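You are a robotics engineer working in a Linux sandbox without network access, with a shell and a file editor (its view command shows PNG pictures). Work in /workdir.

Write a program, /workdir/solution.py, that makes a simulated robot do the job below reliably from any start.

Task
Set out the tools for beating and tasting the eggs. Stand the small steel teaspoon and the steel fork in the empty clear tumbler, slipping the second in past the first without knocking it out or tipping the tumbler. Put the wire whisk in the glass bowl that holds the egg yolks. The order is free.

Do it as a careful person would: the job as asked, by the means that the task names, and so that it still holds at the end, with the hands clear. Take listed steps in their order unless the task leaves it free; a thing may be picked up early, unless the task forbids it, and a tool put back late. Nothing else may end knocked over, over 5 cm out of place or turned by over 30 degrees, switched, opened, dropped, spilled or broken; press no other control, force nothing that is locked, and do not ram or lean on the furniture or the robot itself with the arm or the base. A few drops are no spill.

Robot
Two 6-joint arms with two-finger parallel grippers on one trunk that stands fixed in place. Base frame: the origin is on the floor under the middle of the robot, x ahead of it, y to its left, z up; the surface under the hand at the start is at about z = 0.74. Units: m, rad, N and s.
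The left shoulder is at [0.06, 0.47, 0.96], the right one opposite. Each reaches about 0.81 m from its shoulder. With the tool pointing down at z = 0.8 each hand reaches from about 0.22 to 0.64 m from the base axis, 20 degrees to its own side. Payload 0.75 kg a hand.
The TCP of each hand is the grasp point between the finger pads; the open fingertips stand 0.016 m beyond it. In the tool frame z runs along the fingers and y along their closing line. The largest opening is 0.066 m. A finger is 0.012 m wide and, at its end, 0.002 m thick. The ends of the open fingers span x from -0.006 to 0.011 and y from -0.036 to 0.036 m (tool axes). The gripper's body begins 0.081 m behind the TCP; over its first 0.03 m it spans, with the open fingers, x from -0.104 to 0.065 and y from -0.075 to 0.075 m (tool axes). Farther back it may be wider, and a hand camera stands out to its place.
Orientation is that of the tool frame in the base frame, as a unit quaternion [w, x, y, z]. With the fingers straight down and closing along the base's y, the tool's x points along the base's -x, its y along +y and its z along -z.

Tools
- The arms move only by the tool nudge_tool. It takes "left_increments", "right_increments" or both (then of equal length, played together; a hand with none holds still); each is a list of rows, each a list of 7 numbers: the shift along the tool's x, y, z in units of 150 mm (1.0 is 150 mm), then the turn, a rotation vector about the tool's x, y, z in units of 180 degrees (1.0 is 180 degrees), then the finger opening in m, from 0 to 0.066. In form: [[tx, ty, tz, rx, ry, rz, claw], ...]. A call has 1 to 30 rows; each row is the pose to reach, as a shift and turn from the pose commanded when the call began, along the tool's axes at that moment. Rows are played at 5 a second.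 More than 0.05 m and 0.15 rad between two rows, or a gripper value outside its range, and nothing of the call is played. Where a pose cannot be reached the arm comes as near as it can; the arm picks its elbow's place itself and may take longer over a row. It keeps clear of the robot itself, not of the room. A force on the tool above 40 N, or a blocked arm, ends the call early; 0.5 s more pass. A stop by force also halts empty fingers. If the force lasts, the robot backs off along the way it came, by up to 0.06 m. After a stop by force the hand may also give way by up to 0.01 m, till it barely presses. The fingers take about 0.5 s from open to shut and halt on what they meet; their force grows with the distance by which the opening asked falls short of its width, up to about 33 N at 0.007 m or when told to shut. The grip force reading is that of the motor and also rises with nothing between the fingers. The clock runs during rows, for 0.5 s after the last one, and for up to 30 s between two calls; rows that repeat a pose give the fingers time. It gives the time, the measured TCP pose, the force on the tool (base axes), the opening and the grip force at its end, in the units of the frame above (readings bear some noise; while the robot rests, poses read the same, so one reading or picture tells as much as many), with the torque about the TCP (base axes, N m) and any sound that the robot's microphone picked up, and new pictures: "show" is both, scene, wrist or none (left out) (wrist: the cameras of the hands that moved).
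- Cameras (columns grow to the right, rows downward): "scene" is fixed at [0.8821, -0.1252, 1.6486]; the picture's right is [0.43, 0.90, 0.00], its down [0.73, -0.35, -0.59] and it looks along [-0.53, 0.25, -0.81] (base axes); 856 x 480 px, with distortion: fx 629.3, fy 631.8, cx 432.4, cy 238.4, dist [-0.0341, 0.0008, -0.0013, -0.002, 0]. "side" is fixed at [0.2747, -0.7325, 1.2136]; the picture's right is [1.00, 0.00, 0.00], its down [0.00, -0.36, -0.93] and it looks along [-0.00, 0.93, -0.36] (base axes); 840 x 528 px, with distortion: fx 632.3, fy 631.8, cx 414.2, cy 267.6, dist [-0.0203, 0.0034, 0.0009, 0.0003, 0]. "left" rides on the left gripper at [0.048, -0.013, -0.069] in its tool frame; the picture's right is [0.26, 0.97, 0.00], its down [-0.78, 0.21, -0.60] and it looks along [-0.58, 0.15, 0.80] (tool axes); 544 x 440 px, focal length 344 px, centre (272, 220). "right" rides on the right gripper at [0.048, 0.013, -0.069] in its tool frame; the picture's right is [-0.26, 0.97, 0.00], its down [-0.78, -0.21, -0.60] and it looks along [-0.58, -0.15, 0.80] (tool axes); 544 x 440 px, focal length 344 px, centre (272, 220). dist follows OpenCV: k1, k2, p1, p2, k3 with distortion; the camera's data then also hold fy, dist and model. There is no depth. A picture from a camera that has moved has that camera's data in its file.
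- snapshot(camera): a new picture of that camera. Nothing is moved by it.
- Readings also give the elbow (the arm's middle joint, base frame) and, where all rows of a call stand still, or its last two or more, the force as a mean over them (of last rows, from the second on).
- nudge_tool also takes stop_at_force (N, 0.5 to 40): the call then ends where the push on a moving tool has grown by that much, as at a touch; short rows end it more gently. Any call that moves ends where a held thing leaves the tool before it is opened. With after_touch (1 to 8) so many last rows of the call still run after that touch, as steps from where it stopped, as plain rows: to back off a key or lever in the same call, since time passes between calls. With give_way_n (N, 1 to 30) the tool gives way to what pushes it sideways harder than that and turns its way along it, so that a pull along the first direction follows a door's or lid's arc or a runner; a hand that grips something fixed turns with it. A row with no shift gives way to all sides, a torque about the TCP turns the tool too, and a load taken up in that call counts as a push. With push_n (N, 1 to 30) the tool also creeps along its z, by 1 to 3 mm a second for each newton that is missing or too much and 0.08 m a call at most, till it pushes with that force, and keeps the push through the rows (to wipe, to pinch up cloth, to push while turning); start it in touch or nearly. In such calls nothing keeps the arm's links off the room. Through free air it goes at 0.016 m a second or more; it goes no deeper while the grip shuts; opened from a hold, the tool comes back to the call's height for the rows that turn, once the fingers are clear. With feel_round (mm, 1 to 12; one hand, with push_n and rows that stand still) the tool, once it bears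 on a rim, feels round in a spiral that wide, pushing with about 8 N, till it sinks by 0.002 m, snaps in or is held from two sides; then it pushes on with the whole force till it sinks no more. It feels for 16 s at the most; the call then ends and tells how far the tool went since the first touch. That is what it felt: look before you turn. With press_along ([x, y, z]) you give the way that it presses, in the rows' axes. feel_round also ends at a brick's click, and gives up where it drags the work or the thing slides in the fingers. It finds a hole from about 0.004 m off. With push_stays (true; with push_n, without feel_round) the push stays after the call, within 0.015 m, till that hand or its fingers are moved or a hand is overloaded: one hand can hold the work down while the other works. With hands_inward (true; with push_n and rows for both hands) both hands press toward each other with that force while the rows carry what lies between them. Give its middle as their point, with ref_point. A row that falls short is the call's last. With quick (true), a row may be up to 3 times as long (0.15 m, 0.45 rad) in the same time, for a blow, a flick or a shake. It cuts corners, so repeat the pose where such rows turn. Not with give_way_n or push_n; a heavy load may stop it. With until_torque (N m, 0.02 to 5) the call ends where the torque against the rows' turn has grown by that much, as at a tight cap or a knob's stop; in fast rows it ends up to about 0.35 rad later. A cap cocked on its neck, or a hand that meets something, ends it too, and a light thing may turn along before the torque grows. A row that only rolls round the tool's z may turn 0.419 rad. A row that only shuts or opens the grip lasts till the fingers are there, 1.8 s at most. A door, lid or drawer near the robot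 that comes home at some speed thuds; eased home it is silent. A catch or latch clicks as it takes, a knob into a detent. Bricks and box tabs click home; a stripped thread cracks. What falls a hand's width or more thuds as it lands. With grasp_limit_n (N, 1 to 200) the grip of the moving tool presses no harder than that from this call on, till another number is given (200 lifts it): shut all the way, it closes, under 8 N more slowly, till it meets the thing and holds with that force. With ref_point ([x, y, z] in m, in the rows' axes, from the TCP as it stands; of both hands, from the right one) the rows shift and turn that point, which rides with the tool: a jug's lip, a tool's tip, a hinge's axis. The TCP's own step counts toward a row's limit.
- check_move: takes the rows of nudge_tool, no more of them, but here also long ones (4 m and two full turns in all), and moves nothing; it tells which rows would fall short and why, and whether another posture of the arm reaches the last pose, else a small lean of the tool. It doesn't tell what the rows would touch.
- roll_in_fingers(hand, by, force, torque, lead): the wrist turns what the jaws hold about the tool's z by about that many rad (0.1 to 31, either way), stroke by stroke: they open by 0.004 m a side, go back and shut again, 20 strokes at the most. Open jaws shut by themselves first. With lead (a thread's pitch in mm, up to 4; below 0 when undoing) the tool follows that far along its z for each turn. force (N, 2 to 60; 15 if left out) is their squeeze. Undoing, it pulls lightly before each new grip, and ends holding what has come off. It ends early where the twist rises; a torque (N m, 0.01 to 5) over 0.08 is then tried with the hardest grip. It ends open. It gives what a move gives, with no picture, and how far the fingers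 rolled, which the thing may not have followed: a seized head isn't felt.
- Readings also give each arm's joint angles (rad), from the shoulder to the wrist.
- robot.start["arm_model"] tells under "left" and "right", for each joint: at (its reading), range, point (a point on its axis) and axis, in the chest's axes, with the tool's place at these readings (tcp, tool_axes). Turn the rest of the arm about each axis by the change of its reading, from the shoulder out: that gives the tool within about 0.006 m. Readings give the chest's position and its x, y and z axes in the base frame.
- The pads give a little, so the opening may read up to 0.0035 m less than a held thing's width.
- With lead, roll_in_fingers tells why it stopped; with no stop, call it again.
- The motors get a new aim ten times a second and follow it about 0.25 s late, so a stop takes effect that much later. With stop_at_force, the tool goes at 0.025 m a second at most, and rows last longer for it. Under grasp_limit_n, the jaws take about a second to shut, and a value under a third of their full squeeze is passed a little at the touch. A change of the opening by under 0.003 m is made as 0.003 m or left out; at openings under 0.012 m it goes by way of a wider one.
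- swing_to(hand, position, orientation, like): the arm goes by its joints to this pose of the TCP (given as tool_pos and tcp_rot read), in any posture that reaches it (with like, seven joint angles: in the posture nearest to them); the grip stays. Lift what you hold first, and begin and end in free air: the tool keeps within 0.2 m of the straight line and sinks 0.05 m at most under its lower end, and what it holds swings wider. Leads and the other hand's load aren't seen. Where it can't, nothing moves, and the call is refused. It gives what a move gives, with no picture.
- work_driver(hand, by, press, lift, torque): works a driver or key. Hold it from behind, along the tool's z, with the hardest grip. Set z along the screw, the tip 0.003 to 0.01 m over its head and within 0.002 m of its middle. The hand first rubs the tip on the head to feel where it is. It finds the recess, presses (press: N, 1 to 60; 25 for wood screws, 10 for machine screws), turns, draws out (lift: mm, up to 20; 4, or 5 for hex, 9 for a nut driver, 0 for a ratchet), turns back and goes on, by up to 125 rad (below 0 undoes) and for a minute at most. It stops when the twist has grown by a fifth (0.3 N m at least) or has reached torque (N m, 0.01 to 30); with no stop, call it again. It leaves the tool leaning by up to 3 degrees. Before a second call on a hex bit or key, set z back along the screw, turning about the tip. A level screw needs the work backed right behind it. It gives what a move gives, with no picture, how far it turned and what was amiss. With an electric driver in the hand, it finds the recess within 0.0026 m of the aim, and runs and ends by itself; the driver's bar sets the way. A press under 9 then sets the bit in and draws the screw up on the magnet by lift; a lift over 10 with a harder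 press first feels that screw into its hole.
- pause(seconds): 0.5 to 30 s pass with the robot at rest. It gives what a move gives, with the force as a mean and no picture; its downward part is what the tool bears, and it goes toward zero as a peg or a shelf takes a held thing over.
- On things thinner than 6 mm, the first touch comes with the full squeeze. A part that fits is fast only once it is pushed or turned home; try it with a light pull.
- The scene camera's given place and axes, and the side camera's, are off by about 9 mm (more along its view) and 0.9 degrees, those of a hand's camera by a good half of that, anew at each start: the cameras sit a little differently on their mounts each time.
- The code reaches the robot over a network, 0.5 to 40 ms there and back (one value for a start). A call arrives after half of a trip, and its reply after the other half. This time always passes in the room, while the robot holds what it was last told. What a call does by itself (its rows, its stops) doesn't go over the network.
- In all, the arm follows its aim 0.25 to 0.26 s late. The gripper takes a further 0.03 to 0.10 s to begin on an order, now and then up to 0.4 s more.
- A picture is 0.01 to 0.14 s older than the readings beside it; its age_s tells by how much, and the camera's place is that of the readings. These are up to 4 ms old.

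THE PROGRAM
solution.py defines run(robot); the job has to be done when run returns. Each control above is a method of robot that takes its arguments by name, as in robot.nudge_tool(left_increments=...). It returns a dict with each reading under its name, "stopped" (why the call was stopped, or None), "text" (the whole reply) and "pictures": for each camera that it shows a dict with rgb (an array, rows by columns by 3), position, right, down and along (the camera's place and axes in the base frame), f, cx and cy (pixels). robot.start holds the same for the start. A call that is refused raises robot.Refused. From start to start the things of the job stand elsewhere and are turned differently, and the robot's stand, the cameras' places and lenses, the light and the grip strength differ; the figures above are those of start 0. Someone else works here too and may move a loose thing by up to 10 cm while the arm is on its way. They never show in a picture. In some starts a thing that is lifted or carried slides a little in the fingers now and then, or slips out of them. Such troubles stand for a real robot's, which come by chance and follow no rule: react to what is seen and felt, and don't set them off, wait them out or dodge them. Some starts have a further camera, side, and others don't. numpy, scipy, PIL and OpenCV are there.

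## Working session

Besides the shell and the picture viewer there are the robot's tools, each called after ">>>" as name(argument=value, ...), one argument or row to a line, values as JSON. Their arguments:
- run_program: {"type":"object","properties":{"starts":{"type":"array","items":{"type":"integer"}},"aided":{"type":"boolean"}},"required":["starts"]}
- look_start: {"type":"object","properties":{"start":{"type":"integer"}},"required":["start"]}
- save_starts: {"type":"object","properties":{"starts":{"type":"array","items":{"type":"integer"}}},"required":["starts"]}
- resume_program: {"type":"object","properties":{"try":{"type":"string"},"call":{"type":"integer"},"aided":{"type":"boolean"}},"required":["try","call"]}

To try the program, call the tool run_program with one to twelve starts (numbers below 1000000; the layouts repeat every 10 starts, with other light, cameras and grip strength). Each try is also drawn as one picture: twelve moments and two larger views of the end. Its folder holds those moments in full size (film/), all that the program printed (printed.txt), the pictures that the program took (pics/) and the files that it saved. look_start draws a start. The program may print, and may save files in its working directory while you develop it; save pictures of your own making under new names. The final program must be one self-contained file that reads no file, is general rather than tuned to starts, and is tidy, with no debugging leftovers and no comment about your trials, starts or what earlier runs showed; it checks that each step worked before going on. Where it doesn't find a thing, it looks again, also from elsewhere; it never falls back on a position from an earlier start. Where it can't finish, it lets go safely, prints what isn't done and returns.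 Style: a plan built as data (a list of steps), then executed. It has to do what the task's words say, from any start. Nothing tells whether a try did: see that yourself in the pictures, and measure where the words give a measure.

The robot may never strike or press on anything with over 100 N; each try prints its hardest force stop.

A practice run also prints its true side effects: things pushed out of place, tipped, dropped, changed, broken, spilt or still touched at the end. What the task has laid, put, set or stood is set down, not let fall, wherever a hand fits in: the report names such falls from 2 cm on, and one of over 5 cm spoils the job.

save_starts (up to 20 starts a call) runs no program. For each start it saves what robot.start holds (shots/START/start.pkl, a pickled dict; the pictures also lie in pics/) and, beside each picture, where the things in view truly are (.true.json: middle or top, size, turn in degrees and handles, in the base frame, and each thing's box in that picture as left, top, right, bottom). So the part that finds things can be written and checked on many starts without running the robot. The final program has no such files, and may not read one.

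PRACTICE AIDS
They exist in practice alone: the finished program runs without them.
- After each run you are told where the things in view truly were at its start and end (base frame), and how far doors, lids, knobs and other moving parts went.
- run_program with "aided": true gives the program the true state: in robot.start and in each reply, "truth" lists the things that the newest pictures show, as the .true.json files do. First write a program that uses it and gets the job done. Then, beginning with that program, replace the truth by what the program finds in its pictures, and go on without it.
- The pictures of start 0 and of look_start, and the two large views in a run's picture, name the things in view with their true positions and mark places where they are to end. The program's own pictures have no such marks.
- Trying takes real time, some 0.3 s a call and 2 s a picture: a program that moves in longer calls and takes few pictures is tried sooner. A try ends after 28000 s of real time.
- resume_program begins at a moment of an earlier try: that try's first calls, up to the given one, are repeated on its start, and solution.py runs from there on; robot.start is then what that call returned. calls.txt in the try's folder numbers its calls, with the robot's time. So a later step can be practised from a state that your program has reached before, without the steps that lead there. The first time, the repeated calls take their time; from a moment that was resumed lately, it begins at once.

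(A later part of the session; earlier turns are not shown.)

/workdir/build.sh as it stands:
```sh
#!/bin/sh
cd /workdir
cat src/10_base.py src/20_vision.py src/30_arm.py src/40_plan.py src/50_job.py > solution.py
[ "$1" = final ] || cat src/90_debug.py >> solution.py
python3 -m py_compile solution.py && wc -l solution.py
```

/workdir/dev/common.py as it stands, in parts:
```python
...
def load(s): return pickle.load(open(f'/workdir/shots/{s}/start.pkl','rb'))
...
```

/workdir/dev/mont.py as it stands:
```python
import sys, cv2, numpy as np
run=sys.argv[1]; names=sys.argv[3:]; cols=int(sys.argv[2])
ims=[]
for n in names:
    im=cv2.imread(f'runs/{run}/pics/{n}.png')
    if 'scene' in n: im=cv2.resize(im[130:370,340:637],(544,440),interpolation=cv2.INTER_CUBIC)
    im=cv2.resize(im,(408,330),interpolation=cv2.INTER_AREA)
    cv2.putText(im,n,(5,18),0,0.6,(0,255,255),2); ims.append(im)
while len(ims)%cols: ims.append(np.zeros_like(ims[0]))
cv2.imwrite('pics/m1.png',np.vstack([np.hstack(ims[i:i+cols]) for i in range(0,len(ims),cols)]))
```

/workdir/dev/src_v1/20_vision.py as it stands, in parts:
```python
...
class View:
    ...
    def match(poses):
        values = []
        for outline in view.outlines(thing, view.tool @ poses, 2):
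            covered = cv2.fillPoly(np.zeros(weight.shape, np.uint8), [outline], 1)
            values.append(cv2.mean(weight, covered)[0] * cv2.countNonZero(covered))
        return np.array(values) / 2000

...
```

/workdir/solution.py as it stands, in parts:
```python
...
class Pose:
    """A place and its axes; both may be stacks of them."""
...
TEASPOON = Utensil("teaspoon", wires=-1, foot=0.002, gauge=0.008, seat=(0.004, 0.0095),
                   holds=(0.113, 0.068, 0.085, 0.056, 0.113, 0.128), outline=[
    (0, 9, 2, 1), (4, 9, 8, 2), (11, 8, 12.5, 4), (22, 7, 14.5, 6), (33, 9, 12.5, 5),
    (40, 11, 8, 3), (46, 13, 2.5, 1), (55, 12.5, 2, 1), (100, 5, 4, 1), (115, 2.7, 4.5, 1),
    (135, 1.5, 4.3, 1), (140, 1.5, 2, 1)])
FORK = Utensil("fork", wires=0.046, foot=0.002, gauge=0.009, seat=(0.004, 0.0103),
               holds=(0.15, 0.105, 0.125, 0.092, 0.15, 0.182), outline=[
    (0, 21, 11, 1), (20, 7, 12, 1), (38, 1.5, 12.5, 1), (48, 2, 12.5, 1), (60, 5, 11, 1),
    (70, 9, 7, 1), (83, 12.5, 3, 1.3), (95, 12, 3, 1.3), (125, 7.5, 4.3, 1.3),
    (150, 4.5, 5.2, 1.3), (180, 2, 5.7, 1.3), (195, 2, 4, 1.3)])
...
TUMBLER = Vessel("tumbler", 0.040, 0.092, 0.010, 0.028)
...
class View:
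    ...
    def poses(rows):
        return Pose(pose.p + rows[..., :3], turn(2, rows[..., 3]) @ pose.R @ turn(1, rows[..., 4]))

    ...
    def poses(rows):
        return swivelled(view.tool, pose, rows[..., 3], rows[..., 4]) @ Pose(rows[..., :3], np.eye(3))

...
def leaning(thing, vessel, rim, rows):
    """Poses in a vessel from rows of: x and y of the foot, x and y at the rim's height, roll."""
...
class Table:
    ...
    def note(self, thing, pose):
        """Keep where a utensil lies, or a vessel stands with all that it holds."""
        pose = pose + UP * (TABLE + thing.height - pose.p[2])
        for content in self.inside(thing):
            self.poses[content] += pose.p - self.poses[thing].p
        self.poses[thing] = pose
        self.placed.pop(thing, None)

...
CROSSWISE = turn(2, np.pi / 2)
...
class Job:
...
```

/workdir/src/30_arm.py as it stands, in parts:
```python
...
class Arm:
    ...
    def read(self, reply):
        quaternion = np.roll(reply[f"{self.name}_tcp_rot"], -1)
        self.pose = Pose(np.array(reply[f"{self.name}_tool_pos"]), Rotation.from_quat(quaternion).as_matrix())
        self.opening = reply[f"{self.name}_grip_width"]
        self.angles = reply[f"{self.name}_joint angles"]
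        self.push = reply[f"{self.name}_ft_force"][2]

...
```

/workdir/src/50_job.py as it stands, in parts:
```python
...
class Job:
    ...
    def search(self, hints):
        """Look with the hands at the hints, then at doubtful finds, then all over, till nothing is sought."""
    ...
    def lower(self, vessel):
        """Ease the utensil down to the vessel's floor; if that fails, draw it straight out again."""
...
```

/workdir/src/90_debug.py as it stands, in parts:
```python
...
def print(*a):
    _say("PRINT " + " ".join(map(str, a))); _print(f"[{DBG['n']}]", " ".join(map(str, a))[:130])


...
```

View /workdir/runs/031_start118/film.png

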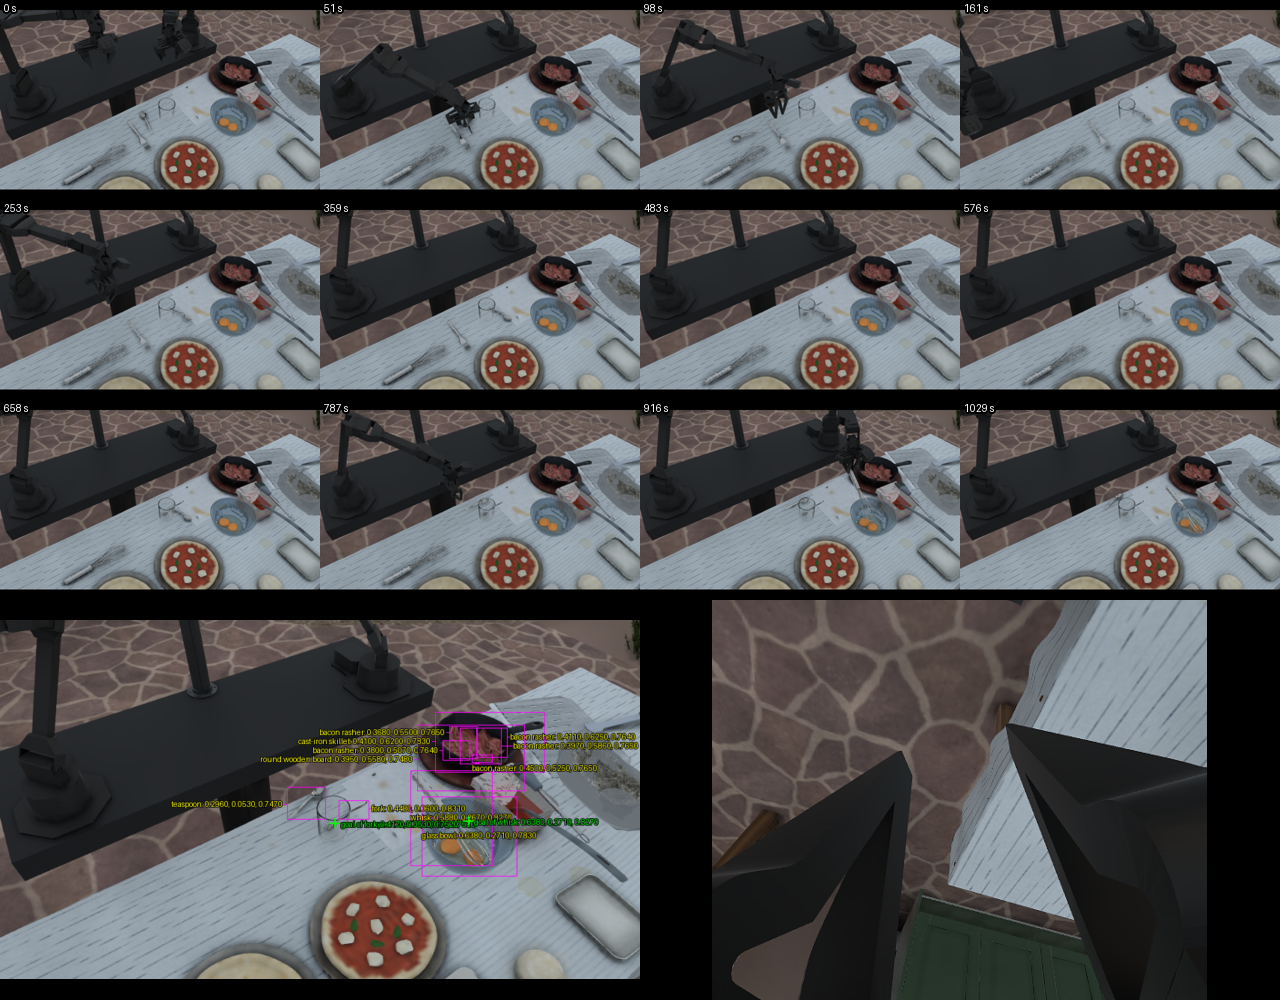

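```bash
cd /workdir; ls runs/031_start118/pics | grep png | sed 's/.png//' | tr '\n' ' '; echo; ls runs/031_start114/pics | grep png | sed 's/.png//' | tail -16 | tr '\n' ' '; for d in runs/031_*; do echo -n "$(basename $d) $(stat -c %y $d | cut -c12-19); "; done
```

```text
000_left 000_right 000_scene 000_side 007_scene 010_right 014_right 021_right 025_right 035_right 065_right 069_right 077_right 082_right 093_right 100_right 102_right 105_right 108_right 117_right 121_scene 125_left 127_left 130_left 133_left 137_right 140_right 143_right 146_scene 148_right 151_right 153_right 155_right 158_right 160_right 163_right 165_right 169_scene 171_right 173_right 176_right 179_left 182_left 184_left 187_scene 189_left 191_left 194_scene 196_left 202_right 205_right 210_right 215_right 224_right 229_right 232_right 235_right 238_right 246_right 250_scene 251_scene 254_right 256_right 258_right 261_right 263_right 265_right 267_right 269_right 274_left 276_left 278_left 280_left 283_scene 286_right 288_right 290_right 292_right 295_right 297_right 299_right 301_right 304_left 307_left 309_left 311_scene 314_left 316_left 323_left 327_left 335_left 342_scene 344_left 346_left 352_left 356_left 366_left 393_right 396_right 401_right 405_right 413_right 419_scene 421_right 428_right 432_right 443_right 466_left 468_left 474_left 478_left 490_left 495_left 497_left 498_scene 500_left 503_left 504_scene 512_left 514_scene 517_right 519_right 524_right 528_right 537_right 543_scene 546_right 549_right 554_right 558_right 566_right 
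183_right 190_right 194_right 205_right 230_left 232_left 238_left 241_left 253_left 258_left 260_left 261_scene 262_left 265_left 266_scene 274_left 031_start110 02:10:26; 031_start111 02:12:02; 031_start112 02:11:49; 031_start113 02:12:06; 031_start114 02:11:12; 031_start115 02:11:25; 031_start116 02:12:04; 031_start117 02:09:16; 031_start118 03:04:50; 031_start119 02:00:58; 
```

```bash
cd /workdir && rm -f pics/m1.png; python3 dev/mont.py 031_start118 4 065_right 069_right 082_right 093_right 100_right 102_right 105_right 108_right 117_right 121_scene 125_left 127_left 130_left 133_left 137_right 140_right
```

```text
(no output)
```

View /workdir/pics/m1.png

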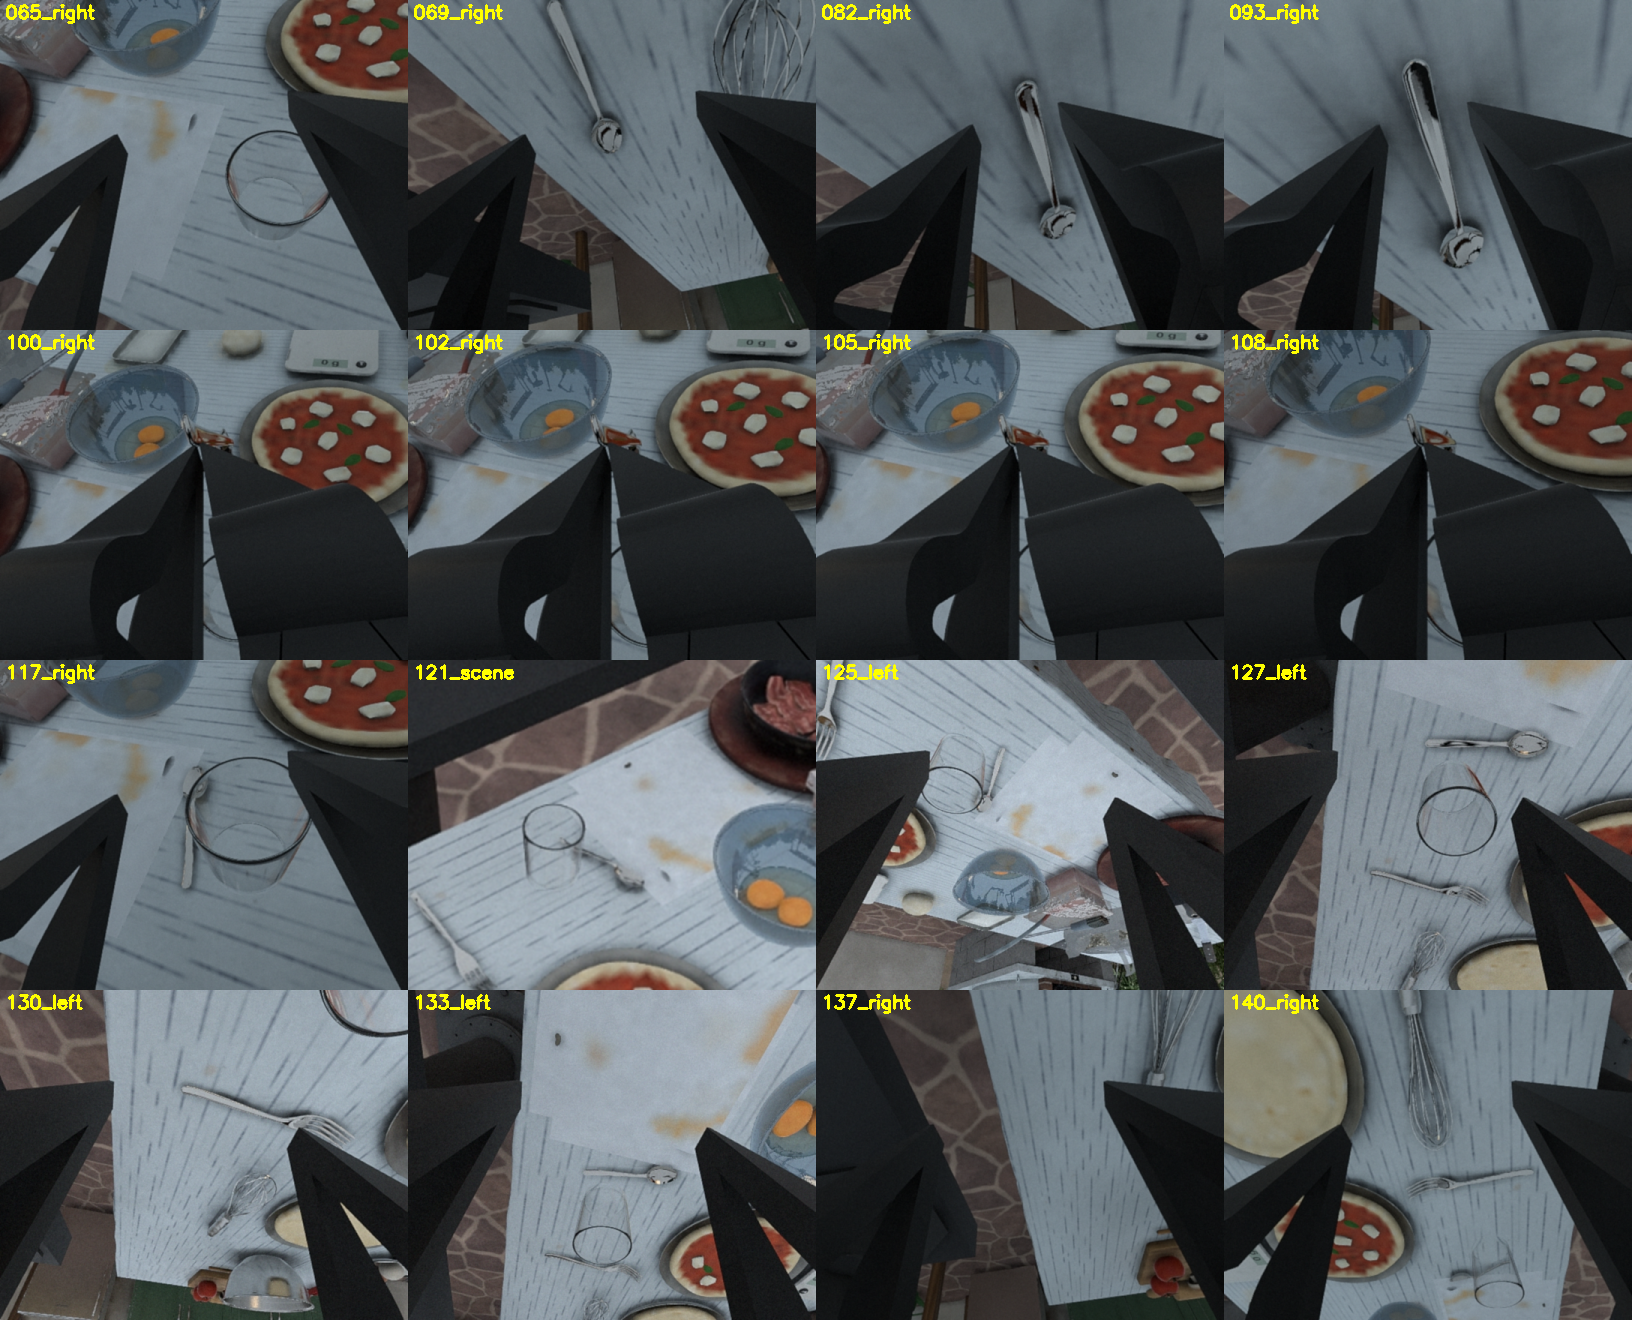

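```bash
cd /workdir && rm -f pics/m1.png; python3 dev/mont.py 031_start118 4 143_right 165_right 184_left 191_left 309_left 316_left 335_left 342_scene 366_left 393_right 413_right 419_scene 519_right 537_right 549_right 566_right
```

```text
(no output)
```

View /workdir/pics/m1.png

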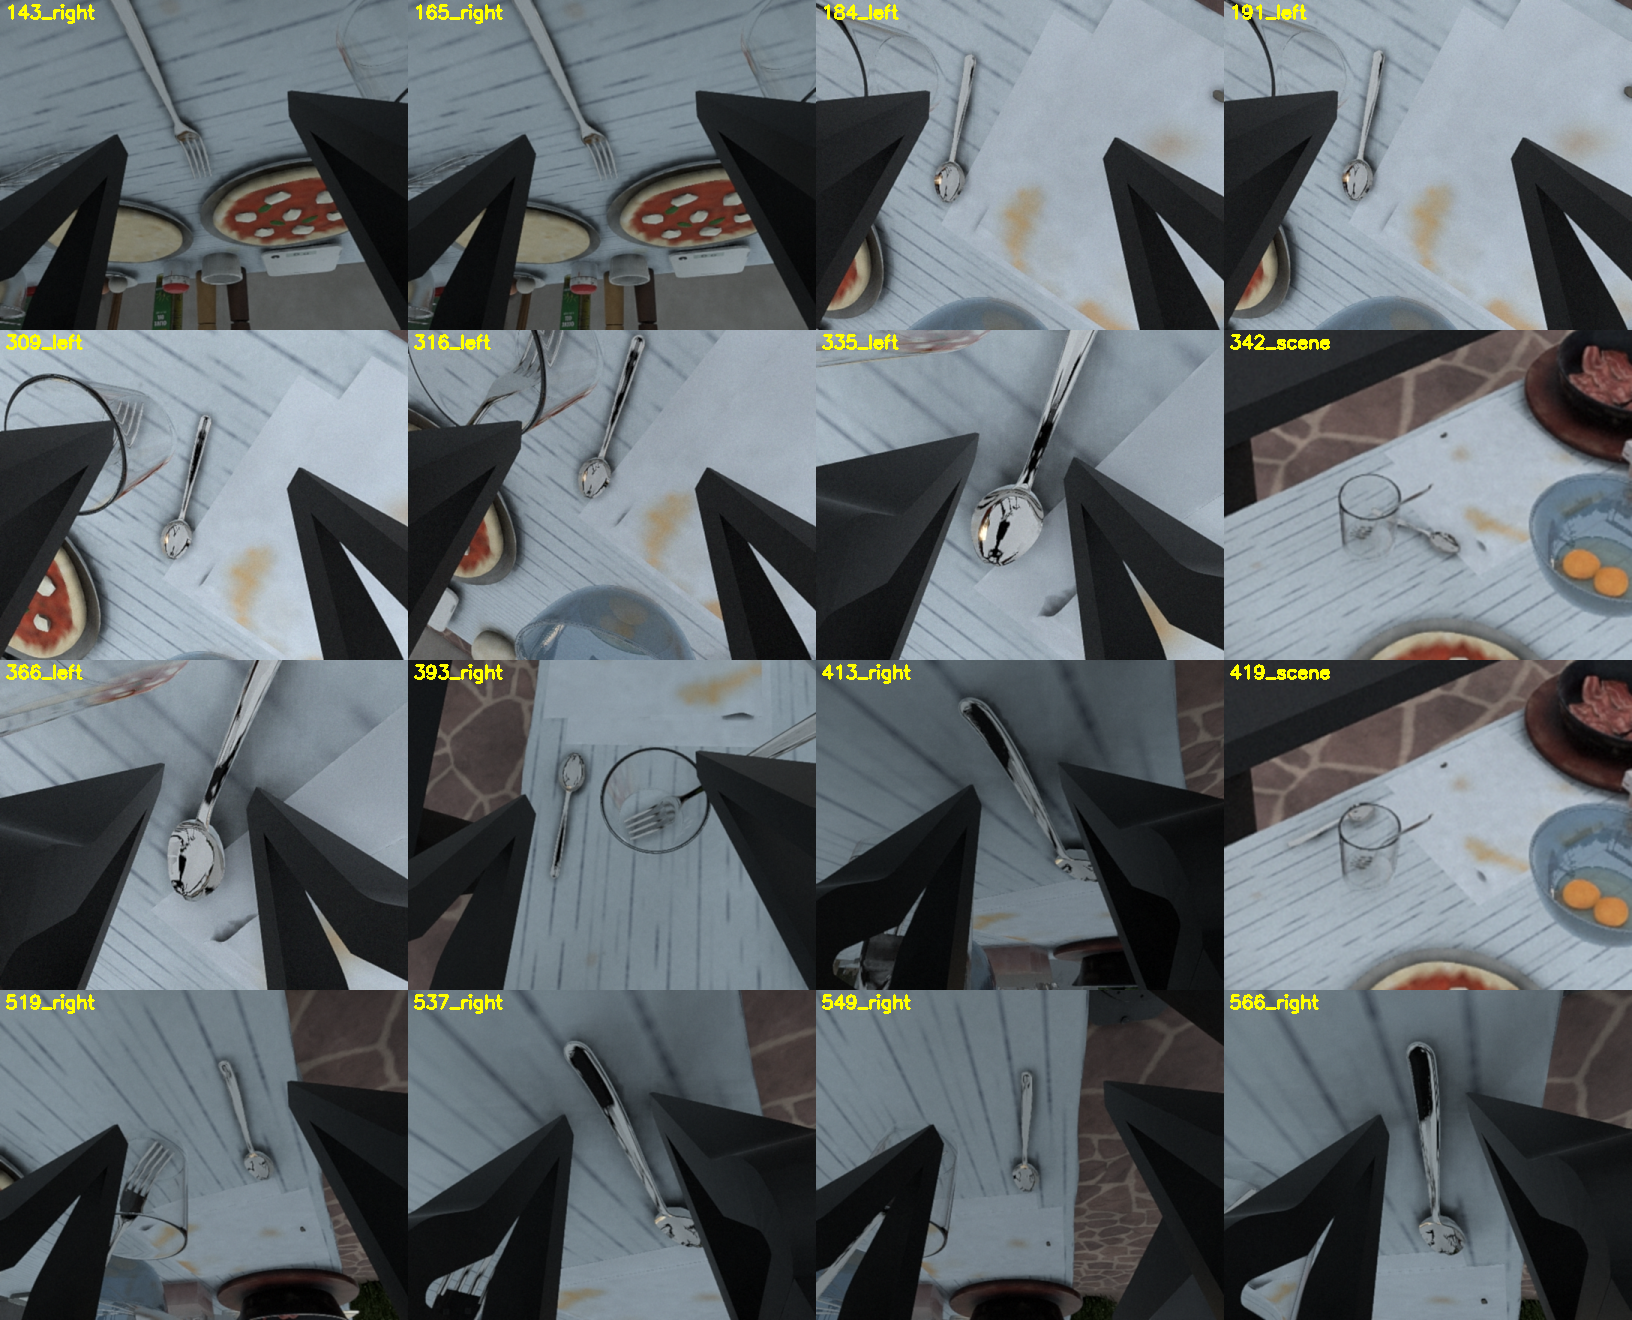

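```bash
cd /workdir && python3 - <<'E'
import glob,re,pickle,numpy as np
for f in sorted(glob.glob('/workdir/runs/0[23]*/data.pkl')):
    C=pickle.load(open(f,'rb'))['calls'];L=open(f.replace('data.pkl','trace.txt')).read().splitlines()
    for i,l in enumerate(L):
        m=re.search(r'grasp\(G\((\w+) (teaspoon|fork) s=(0.113|0.150) a=(\S+) r=(\S+) k=(\S+)\)',l)
        if m:
            n0=None;out='';ha=[]
            for l2 in L[i+1:i+160]:
                if 'held_at' in l2: ha.append(re.search(r'-> G\(\w+ \w+ s=(\S+) a=(\S+)',l2).groups())
                if 'set_fingers' in l2 and '(0.000' in l2 and n0 is None: n0=int(re.match(r'\[(\d+)',l2)[1])
                if 'PRINT' in l2 or 'lower(' in l2 or 'set_down' in l2:
                    n1=int(re.match(r'\[(\d+)',l2)[1]);out=l2.split('] ')[1].strip()[:45] if 'lower' not in l2 else '';break
            if n0:
                W=[round(c[m[1]+'_grip_width']*1000,1) for c in C[n0:n1+1]]
                if out or abs(W[0]-W[-1])>0.8 or not (7 if m[2]=='teaspoon' else 8)<W[0]<10.3:
                    print(f.split('/')[-2][1:].replace('_start','_'),m[1][0],m[2][:2],'a',m[4],'k',m[6],ha,W[:2],W[-2:],out)
E
```

```text
24_28 r fo a 2 k 0) [('0.143', '-1')] [9.5, 0.0] [9.5, 0.0] PRINT fork: the right arm was stopped: stoppe
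24_28 r fo a 12 k 0) [('0.146', '12')] [9.2, 0.0] [9.2, 0.0] PRINT fork: the right arm was stopped: stoppeTraceback (most recent call last):
  File "<stdin>", line 14, in <module>
KeyError: 'right_grip_width'
```

```bash
cd /workdir && cat > dev/u7.py <<'E'
import glob,re,pickle,sys,numpy as np
N=0;ok={}
for f in sorted(glob.glob('/workdir/runs/0[123]*/data.pkl')):
    if f<'/workdir/runs/016': continue
    C=pickle.load(open(f,'rb'))['calls'];L=open(f.replace('data.pkl','trace.txt')).read().splitlines()
    for i,l in enumerate(L):
        m=re.search(r'grasp\(G\((\w+) (teaspoon|fork) s=(0.113|0.150) a=(\S+) r=(\S+) k=(\S+)\)\)',l)
        if m:
            n0=None;out='';ha=[]
            for l2 in L[i+1:i+160]:
                if 'held_at' in l2: ha.append('/'.join(re.search(r'-> G\(\w+ \w+ s=(\S+) a=(\S+)',l2).groups()))
                if 'set_fingers' in l2 and '(0.000' in l2 and n0 is None: n0=int(re.match(r'\[(\d+)',l2)[1])
                if 'PRINT' in l2 or 'lower(' in l2 or 'set_down' in l2:
                    n1=int(re.match(r'\[(\d+)',l2)[1]);out=l2.split('] ')[1].strip()[:45] if 'lower' not in l2 else '';break
            if n0:
                N+=1
                W=[round(c[m[1]+'_grip_width']*1000,1) for c in C[n0:n1+1] if m[1]+'_grip_width' in c]
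                if out or abs(W[0]-W[-1])>0.8 or not (7 if m[2]=='teaspoon' else 8)<W[0]<10.3:
                    print(f.split('/')[-2][1:].replace('_start','_'),m[1][0],m[2][:2],'a',m[4],'k',m[6],*ha,W[:2],W[-2:],out[6:].replace('the ',''))
                else: ok.setdefault(m[2],[]).append(W[-1])
print(N,{k:(len(v),min(v),max(v)) for k,v in ok.items()})
E
python3 dev/u7.py; grep -n snapshot runs/031_start118/calls.txt | cut -d: -f2 | tr '\n' ';'
```

```text
24_28 r fo a 2 k 0 0.143/-1 [9.5, 0.0] [9.5, 0.0] fork: right arm was stopped: stoppe
24_28 r fo a 12 k 0 0.146/12 [9.2, 0.0] [9.2, 0.0] fork: right arm was stopped: stoppe
24_29 r te a 2 k 10 0.118/0 0.118/0 [7.7, 1.8] [1.8, 1.8] 
24_33 r te a 2 k 0 0.123/5 [7.9, 7.9] [7.9, 0.0] teaspoon: right arm was stopped: st
25_40 r te a 12 k 0 0.119/14 [8.2, 8.2] [8.2, 0.0] teaspoon: right arm was stopped: st
25_43 l fo a 12 k -10 0.151/12 [9.2, 9.2] [9.2, 0.0] fork: left arm was stopped: stopped
25_47 l te a 32 k 0 0.111/32 0.111/32 [6.0, 6.0] [1.5, 1.5] 
26_47 r fo a 2 k 0 0.146/0 [9.3, 10.5] [10.5, 0.0] fork: right arm was stopped: stoppe
26_52 r te a 22 k 10 0.114/21 [7.4, 7.4] [7.4, 0.0] teaspoon: right arm was stopped: st
26_52 r te a 22 k 0 0.116/22 [8.1, 8.1] [8.1, 0.0] teaspoon: right arm was stopped: st
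26_52 r te a 2 k 0 0.110/0 0.119/1 [5.6, 5.2] [5.2, 5.2] 
26_56 r te a 22 k 0 0.110/24 0.110/23 [7.0, 7.0] [7.0, 7.0] 
27_62 r te a 32 k 0 0.114/33 [7.6, 1.4] [1.4, 0.0] teaspoon: right arm was stopped: st
27_62 r te a 12 k 0 0.113/12 [7.6, 7.6] [7.6, 0.0] teaspoon: right arm was stopped: st
27_62 r te a 12 k -10 0.123/12 0.123/15 [5.6, 5.6] [5.6, 5.6] 
27_64 l te a 12 k 0 0.113/17 0.113/16 [7.0, 7.0] [7.0, 7.0] 
27_68 r te a 2 k 0 0.110/2 [7.3, 7.3] [7.3, 7.3] teaspoon: tumbler is no longer ther
27_68 r te a 12 k 0 0.110/11 [7.3, 7.3] [7.3, 0.0] teaspoon: right arm was stopped: st
27_68 r te a 2 k 0 0.110/1 0.112/1 [7.3, 7.3] [1.7, 1.7] 
30_102 l fo a 12 k 12 0.144/14 [9.1, 9.1] [9.1, 9.1] wn(<[ 0.355 -0.1    0.74
90 {'teaspoon': (31, 7.0, 8.4), 'fork': (39, 8.8, 10.1)}
5 12.1 s snapshot;98 165.1 s snapshot;118 236.4 s snapshot;137 306.1 s snapshot;152 359.3 s snapshot;158 384.7 s snapshot;210 483.1 s snapshot;211 489.0 s snapshot;240 575.9 s snapshot;266 658.3 s snapshot;296 706.8 s snapshot;371 816.7 s snapshot;448 915.5 s snapshot;454 922.1 s snapshot;464 939.7 s snapshot;493 984.5 s snapshot;
```

```bash
cd /workdir && sed -n 338,372p runs/031_start118/calls.txt | tr '\n' ';'; cat > dev/hook118.py <<'E'

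# resume test: the fork already stands in the tumbler
GOALS = [(TEASPOON, TUMBLER), (FORK, TUMBLER)]
ATTEMPTS = 8
_init2 = Job.__init__
def _preset(self, robot):
    robot.start["pictures"] = {n: robot.snapshot(camera=n)["pictures"][n] for n in ("left", "right")}
    _init2(self, robot)
    t = self.table
    t.note(TUMBLER, Pose(np.array([.417, .053, .83]), CROSSWISE))
    t.placed[FORK] = TUMBLER
    t.poses[FORK] = leaning(FORK, TUMBLER, t.poses[TUMBLER].p, np.array([-.02, -.007, .033, .012, 0]))
    self.sought.discard(FORK)
Job.__init__ = _preset
E
./build.sh && cat dev/hook118.py >> solution.py
```

```text
338 761.0 s nudge_tool;339 761.7 s nudge_tool;340 763.9 s nudge_tool;341 765.6 s nudge_tool;342 772.2 s nudge_tool;343 773.4 s nudge_tool;344 779.9 s nudge_tool;345 781.2 s nudge_tool;346 781.9 s nudge_tool;347 787.4 s nudge_tool;348 788.1 s nudge_tool;349 790.6 s nudge_tool;350 791.8 s nudge_tool;351 792.7 s nudge_tool;352 793.6 s nudge_tool;353 794.3 s nudge_tool;354 795.3 s nudge_tool;355 796.2 s nudge_tool;356 797.2 s nudge_tool;357 797.9 s nudge_tool;358 798.7 s nudge_tool;359 799.4 s nudge_tool;360 800.1 s nudge_tool;361 800.9 s nudge_tool;362 801.6 s nudge_tool;363 802.3 s nudge_tool;364 803.0 s nudge_tool;365 803.8 s nudge_tool;366 805.2 s nudge_tool;367 806.5 s nudge_tool;368 808.2 s nudge_tool;369 814.8 s nudge_tool;370 816.7 s nudge_tool;371 816.7 s snapshot;372 825.9 s nudge_tool;1619 solution.py
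```

>>> resume_program(
  try="runs/031_start118",
  call=370,
  aided=true,
)

```text
start 118: the program ran to its end; ended at 975 s after 95 calls; force stops 0; side effects: none; picture: runs/032_start118/film.png
truly, at the start (base frame, m): teaspoon middle [0.396, -0.049, 0.747], turned 169.0 degrees; tumbler top [0.417, 0.053, 0.752], turned 165.0 degrees; fork middle [0.44, -0.12, 0.751], turned 0.0 degrees; whisk middle [0.477, -0.342, 0.767], turned 89.0 degrees; glass bowl middle [0.633, 0.271, 0.783], turned 0.0 degrees; tumbler middle [0.417, 0.053, 0.786], turned 165.0 degrees; burnt crumb middle [0.306, 0.27, 0.743], turned 95.0 degrees; clean paper towel middle [0.428, 0.255, 0.74], its own corners [[0.314, 0.14, 0.74], [0.542, 0.14, 0.74], [0.542, 0.37, 0.74], [0.314, 0.37, 0.74]], 100% lying open; stained paper towel middle [0.408, 0.288, 0.741], its own corners [[0.283, 0.173, 0.74], [0.533, 0.175, 0.741], [0.532, 0.403, 0.74], [0.28, 0.401, 0.74]], 100% lying open; egg yolk middle [0.607, 0.26, 0.749]; piece of mozzarella middle [0.644, 0.025, 0.754], turned 167.0 degrees; piece of mozzarella middle [0.623, -0.041, 0.754], turned 114.0 degrees; egg yolk middle [0.649, 0.272, 0.749]; cling film middle [0.587, 0.461, 0.817], turned -7.0 degrees; basil leaf middle [0.654, -0.059, 0.752], turned 140.0 degrees
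truly, at the end (base frame, m): teaspoon middle [0.428, 0.06, 0.809], turned -138.0 degrees; tumbler top [0.417, 0.053, 0.752], turned 165.0 degrees; fork middle [0.448, 0.061, 0.831], turned -159.0 degrees; whisk middle [0.477, -0.342, 0.767], turned 89.0 degrees; glass bowl middle [0.633, 0.271, 0.783], turned 0.0 degrees; bacon rasher middle [0.368, 0.55, 0.765]; cast-iron skillet middle [0.41, 0.62, 0.783], turned 73.0 degrees; bacon rasher middle [0.397, 0.586, 0.765]; bacon rasher middle [0.38, 0.507, 0.764]; bacon rasher middle [0.411, 0.625, 0.764]; round wooden board middle [0.395, 0.558, 0.748], turned 20.0 degrees; bacon rasher middle [0.45, 0.525, 0.765]
[35] teaspoon: the right arm was stopped: stopped in row 5 (right hand): the held thing left the tool; the commanded pose is now the me
[89] teaspoon: it is not clear what the tumbler holds
END calls=95 t=975 cpu=25
```

```bash
cd /workdir; ./build.sh final; grep -vE "steer|mount_error|travel|find_vessel\(bowl" runs/032_start118/trace.txt | cut -c1-170
```

```text
1494 solution.py
[0 817s]    TRUE teaspoon [0.32, 0.057, 0.747] yaw 87.0 tilt 18 slope 0
[0 817s]    TRUE fork [0.448, 0.06, 0.831] yaw -160.0 tilt 59 slope 52
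[0 817s]    TRUE whisk [0.477, -0.342, 0.767] yaw 89.0 tilt 0 slope -9
[0 817s]    TRUE glass bowl [0.633, 0.271, 0.783] yaw 0.0 tilt 0
[2 817s] attempt(teaspoon, tumbler)
[3 818s]  right.fix_aim p=[ 0.161 -0.621  1.092] lag=[-2.  2.  5.] w=0.0326 F=[-4.3, 7.4, -9.8] ()
[4 818s]  left.fix_aim p=[0.159 0.618 1.092] lag=[-1. -2.  5.] w=0.0333 F=[-3.8, -5.9, -10.9] ()
[4 818s]  survey()
[5 818s]   find_vessel(tumbler, [ 0.18 -0.6   0.75  0.5 ]) -> ([0.427 0.039 0.823], 1.000) [0.4s]
[5 818s]   identify((teaspoon, whisk), [ 0.18 -0.6   0.75  0.5 ]) -> {teaspoon:(0.871, <[0.334 0.041 0.735] yaw85 sl0>), whisk:(0.598, <[ 0.487 -0.354  0.736] yaw89 sl0>)
[5 818s]   look_at(<[0.338 0.039 0.74 ] yaw85 sl0>)
[6 826s]        TRUE tumbler [0.417, 0.053, 0.786] yaw 165.0 tilt 0
[7 827s]    find_vessel(tumbler, [ 0.18 -0.6   0.75  0.5 ]) -> ([0.416 0.052 0.832], 0.958) [0.1s]
[7 827s]    find_leaning(fork, tumbler, [0.416 0.052 0.832], -2.797) -> (0.782, <[0.457 0.062 0.823] yaw-174 sl-59>) [0.5s]
[7 827s]    identify((teaspoon, whisk), [ 0.18 -0.6   0.75  0.5 ]) -> {teaspoon:(0.842, <[0.316 0.07  0.744] yaw81 sl0>), whisk:(0.519, <[ 0.233 -0.118  0.742] yaw-99 sl0
[7 827s]   look_at -> {tumbler:(0.958, <[0.434 0.034 0.832] yaw90 sl0>), teaspoon:(0.842, <[0.333 0.052 0.744] yaw81 sl0>), whisk:(0.519, <[ 0.233 -0.118  0.742] yaw-99 s
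[7 827s]   look_at(<[ 0.49  -0.354  0.74 ] yaw89 sl0>)
[9 833s]    find_vessel(tumbler, [ 0.18 -0.6   0.75  0.5 ]) -> ([ 0.635 -0.171  0.824], 0.500) [0.1s]
[9 833s]    identify((teaspoon, whisk), [ 0.18 -0.6   0.75  0.5 ]) -> {teaspoon:(0.766, <[0.35  0.177 0.744] yaw85 sl0>), whisk:(0.829, <[ 0.499 -0.306  0.739] yaw84 sl0>
[9 833s]   look_at -> {teaspoon:(0.766, <[0.35  0.177 0.744] yaw85 sl0>), whisk:(0.829, <[ 0.499 -0.306  0.739] yaw84 sl0>)}
[9 833s]  direct(teaspoon, tumbler, <[0.338 0.039 0.74 ] yaw85 sl0>) -> (0.885, G(right teaspoon s=0.113 a=22 r=0 k=0)) [0.1s]
[9 833s]  sight(G(right teaspoon s=0.113 a=22 r=0 k=0), tumbler)
[9 833s]   best_entry -> (0.885, E(az-90))
[13 844s]   find_vessel(tumbler, [ 0.354 -0.046  0.514  0.114]) -> ([0.424 0.05  0.841], 1.000) [0.0s]
[13 844s]   align tumbler None offset [-9. 17.  0.]
[13 844s]   find_leaning(fork, tumbler, [0.424 0.05  0.841], -3.040) -> (0.764, <[0.454 0.048 0.843] yaw-171 sl-54>) [0.5s]
[13 844s]  grasp(G(right teaspoon s=0.113 a=22 r=0 k=0))
[16 851s]   identify((teaspoon, whisk), [ 0.159 -0.115  0.499  0.225]) -> {teaspoon:(0.804, <[0.33  0.064 0.735] yaw79 sl0>), whisk:(0.520, <[0.467 0.196 0.743] yaw50 sl0
[16 851s]   align teaspoon None offset [-8. 25.  0.]
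[21 857s]   refit(teaspoon, <[0.33  0.064 0.735] yaw79 sl0>) -> (0.827, <[0.335 0.061 0.732] yaw77 sl-4>) [0.1s]
[25 861s]   refit(teaspoon, <[0.335 0.061 0.732] yaw77 sl-4>) -> (0.806, <[0.332 0.055 0.733] yaw77 sl-4>) [0.1s]
[32 866s]   right.touch_down p=[0.323 0.01  0.759] lag=[ 1. -5.  4.] w=0.033 F=[3.1, -0.9, 10.3] (0.757, 0.016)
[33 867s]   refit(teaspoon, <[0.332 0.055 0.733] yaw77 sl-4>) -> (0.809, <[0.334 0.054 0.733] yaw78 sl-2>) [0.0s]
[33 867s]   held_at(G(right teaspoon s=0.113 a=22 r=0 k=0), <[0.334 0.054 0.733] yaw78 sl-) -> G(right teaspoon s=0.111 a=20 r=0 k=0) [0.0s]
[34 868s]   right.set_fingers p=[0.321 0.011 0.759] lag=[-1. -4.  4.] w=0.007 F=[-1.5, -4.0, 4.5] (0.000, 0.000)
[35 870s]     TRUE teaspoon [0.307, 0.043, 0.747] yaw 99.0 tilt 13 slope 0
[35 870s]     STOPPED stopped in row 5 (right hand): the held thing left the tool; the commanded pose is now the measured one
[35 870s] PRINT teaspoon: the right arm was stopped: stopped in row 5 (right hand): the held thing left the tool; the commanded pose is now the measured one
[35 870s] attempt(teaspoon, tumbler)
[36 872s]  right.set_fingers p=[0.317 0.006 0.804] lag=[ 0. -0. -0.] w=0.033 F=[1.8, 1.4, 1.0] (0.033)
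[37 872s]  right.fix_aim p=[0.315 0.003 0.803] lag=[-2. -3. -1.] w=0.033 F=[-1.5, -0.5, 0.3] ()
[37 872s]  survey()
[40 880s]   find_vessel(tumbler, [ 0.18 -0.6   0.75  0.5 ]) -> ([0.431 0.055 0.839], 1.000) [0.4s]
[40 880s]   identify((teaspoon, whisk), [ 0.18 -0.6   0.75  0.5 ]) -> {whisk:(0.566, <[ 0.481 -0.33   0.74 ] yaw88 sl0>)} [1.8s]
[40 880s]   look_at(<[0.33  0.064 0.74 ] yaw79 sl0>)
[42 889s]    find_vessel(tumbler, [ 0.18 -0.6   0.75  0.5 ]) -> ([0.413 0.048 0.829], 0.979) [0.1s]
[42 889s]    find_leaning(fork, tumbler, [0.413 0.048 0.829], -2.982) -> (0.824, <[0.44  0.045 0.829] yaw-163 sl-49>) [0.5s]
[42 889s]    identify((teaspoon, whisk), [ 0.18 -0.6   0.75  0.5 ]) -> {teaspoon:(0.919, <[0.299 0.051 0.745] yaw96 sl0>), whisk:(0.510, <[ 0.202 -0.054  0.738] yaw126 sl
[42 889s]   look_at -> {tumbler:(0.979, <[0.425 0.059 0.832] yaw90 sl0>), teaspoon:(0.919, <[0.31  0.062 0.748] yaw96 sl0>), whisk:(0.510, <[ 0.202 -0.054  0.738] yaw126 
[42 889s]  direct(teaspoon, tumbler, <[0.31  0.062 0.74 ] yaw96 sl0>) -> (0.858, G(right teaspoon s=0.113 a=12 r=0 k=-10)) [0.1s]
[42 889s]  sight(G(right teaspoon s=0.113 a=12 r=0 k=-10), tumbler)
[42 889s]   best_entry -> (0.861, E(az-80))
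[46 900s]   find_vessel(tumbler, [ 0.345 -0.021  0.505  0.139]) -> ([0.428 0.049 0.842], 1.000) [0.0s]
[46 900s]   align tumbler None offset [-5. 15.  0.]
[46 900s]   find_leaning(fork, tumbler, [0.428 0.049 0.842], -2.847) -> (0.676, <[0.456 0.045 0.843] yaw-169 sl-51>) [0.5s]
[46 900s]  grasp(G(right teaspoon s=0.113 a=12 r=0 k=-10))
[49 907s]   identify((teaspoon, whisk), [ 0.143 -0.119  0.483  0.221]) -> {teaspoon:(0.862, <[0.311 0.048 0.739] yaw95 sl0>), whisk:(0.507, <[0.451 0.179 0.739] yaw51 sl0
[49 907s]   align teaspoon None offset [-5. 15.  0.]
[53 912s]   refit(teaspoon, <[0.311 0.048 0.739] yaw95 sl0>) -> (0.933, <[0.316 0.043 0.739] yaw94 sl-1>) [0.1s]
[57 916s]   refit(teaspoon, <[0.316 0.043 0.739] yaw94 sl-1>) -> (0.946, <[0.315 0.041 0.739] yaw94 sl-0>) [0.1s]
[68 924s]   right.touch_down p=[ 0.318 -0.005  0.759] lag=[-3. -2.  4.] w=0.0336 F=[-6.9, -7.9, 7.6] (0.757, 0.016)
[69 924s]   refit(teaspoon, <[0.315 0.041 0.739] yaw94 sl-0>) -> (0.927, <[0.317 0.04  0.737] yaw94 sl-2>) [0.1s]
[69 924s]   held_at(G(right teaspoon s=0.113 a=12 r=0 k=-10), <[0.317 0.04  0.737] yaw94 s) -> G(right teaspoon s=0.113 a=14 r=0 k=0) [0.0s]
[70 926s]      TRUE teaspoon [0.312, 0.043, 0.747] yaw 90.0 tilt 4 slope 0
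[70 926s]   right.set_fingers p=[ 0.317 -0.005  0.758] lag=[-4. -1.  3.] w=0.0077 F=[-7.8, -12.2, 5.3] (0.000, 0.000)
[71 927s]     TRUE teaspoon [0.313, 0.034, 0.792] yaw 90.0 tilt 3 slope 0
[71 927s]  bring(tumbler)
[72 933s]       TRUE teaspoon [0.408, 0.059, 0.963] yaw -54.0 tilt 64 slope 62
[73 934s]       TRUE teaspoon [0.41, 0.06, 0.968] yaw -67.0 tilt 66 slope 65
[75 936s]      TRUE teaspoon [0.412, 0.066, 0.932] yaw -64.0 tilt 68 slope 67
[76 936s]   rim_past_fingers((V, V), [0.428 0.049 0.842]) -> ([0.416 0.053 0.842], 0.705) [0.1s]
[76 936s]   held_at(G(right teaspoon s=0.113 a=14 r=0 k=0), <[0.419 0.069 0.936] yaw-80 sl) -> G(right teaspoon s=0.112 a=13 r=0 k=0) [0.0s]
[77 938s]      TRUE teaspoon [0.402, 0.066, 0.911] yaw -68.0 tilt 67 slope 67
[77 938s]  lower(tumbler)
[79 939s]      TRUE teaspoon [0.4, 0.068, 0.905] yaw -65.0 tilt 68 slope 67
[80 940s]      TRUE teaspoon [0.398, 0.069, 0.896] yaw -61.0 tilt 69 slope 66
[81 941s]   rim_past_fingers((V, V), [0.416 0.053 0.842]) -> ([0.421 0.049 0.839], 0.844) [0.1s]
[82 943s]      TRUE teaspoon [0.396, 0.068, 0.863] yaw -64.0 tilt 68 slope 65
[83 944s]      TRUE teaspoon [0.395, 0.068, 0.843] yaw -67.0 tilt 68 slope 66
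[84 945s]      TRUE teaspoon [0.398, 0.07, 0.832] yaw -63.0 tilt 68 slope 67
[85 946s]      TRUE teaspoon [0.394, 0.068, 0.824] yaw -65.0 tilt 68 slope 66
[85 946s]  release(tumbler)
[86 947s]      TRUE teaspoon [0.428, 0.06, 0.809] yaw -138.0 tilt 52 slope 51
[86 947s]   right.set_fingers p=[0.406 0.066 0.874] lag=[-0. -2.  5.] w=0.0326 F=[2.8, 1.7, 5.1] (0.033)
[88 950s]   right.set_fingers p=[0.412 0.017 0.91 ] lag=[ -3.   1. -19.] w=0.0656 F=[14.1, 13.7, -6.4] (0.066)
[89 951s]   find_vessel(tumbler, [0.376 0.013 0.456 0.093]) -> ([0.43  0.046 0.84 ], 0.729) [0.0s]
[89 951s]   find_leaning(teaspoon, tumbler, [0.43  0.046 0.84 ], -1.396) -> (0.474, <[0.447 0.059 0.81 ] yaw-152 sl-57>) [0.5s]
[89 951s]   find_leaning(fork, tumbler, [0.43  0.046 0.84 ], -2.944) -> (0.672, <[0.467 0.066 0.839] yaw-160 sl-67>) [0.4s]
[89 951s] PRINT teaspoon: it is not clear what the tumbler holds
[89 951s] attempt(teaspoon, tumbler)
[89 951s]  survey()
[92 960s]   find_vessel(tumbler, [ 0.18 -0.6   0.75  0.5 ]) -> ([0.423 0.053 0.824], 1.000) [0.4s]
[92 960s]   identify((teaspoon, whisk), [ 0.18 -0.6   0.75  0.5 ]) -> {whisk:(0.600, <[ 0.482 -0.339  0.736] yaw89 sl0>)} [1.9s]
[92 960s]   look_at(<[0.42  0.066 0.814] yaw-80 sl-73>)
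[94 968s]    find_vessel(tumbler, [ 0.18 -0.6   0.75  0.5 ]) -> ([0.41  0.036 0.841], 0.958) [0.2s]
[94 968s]    find_leaning(teaspoon, tumbler, [0.41  0.036 0.841], -1.396) -> (0.832, <[0.398 0.05  0.815] yaw-75 sl-57>) [0.5s]
[94 968s]    find_leaning(fork, tumbler, [0.41  0.036 0.841], -2.798) -> (0.584, <[0.434 0.04  0.845] yaw-143 sl-51>) [0.4s]
[94 968s]    identify((whisk), [ 0.18 -0.6   0.75  0.5 ]) -> {whisk:(0.595, <[ 0.466 -0.452  0.738] yaw92 sl0>)} [0.8s]
[94 968s]   look_at -> {tumbler:(0.958, <[0.429 0.049 0.832] yaw90 sl0>), whisk:(0.595, <[ 0.466 -0.452  0.738] yaw92 sl0>)}
```

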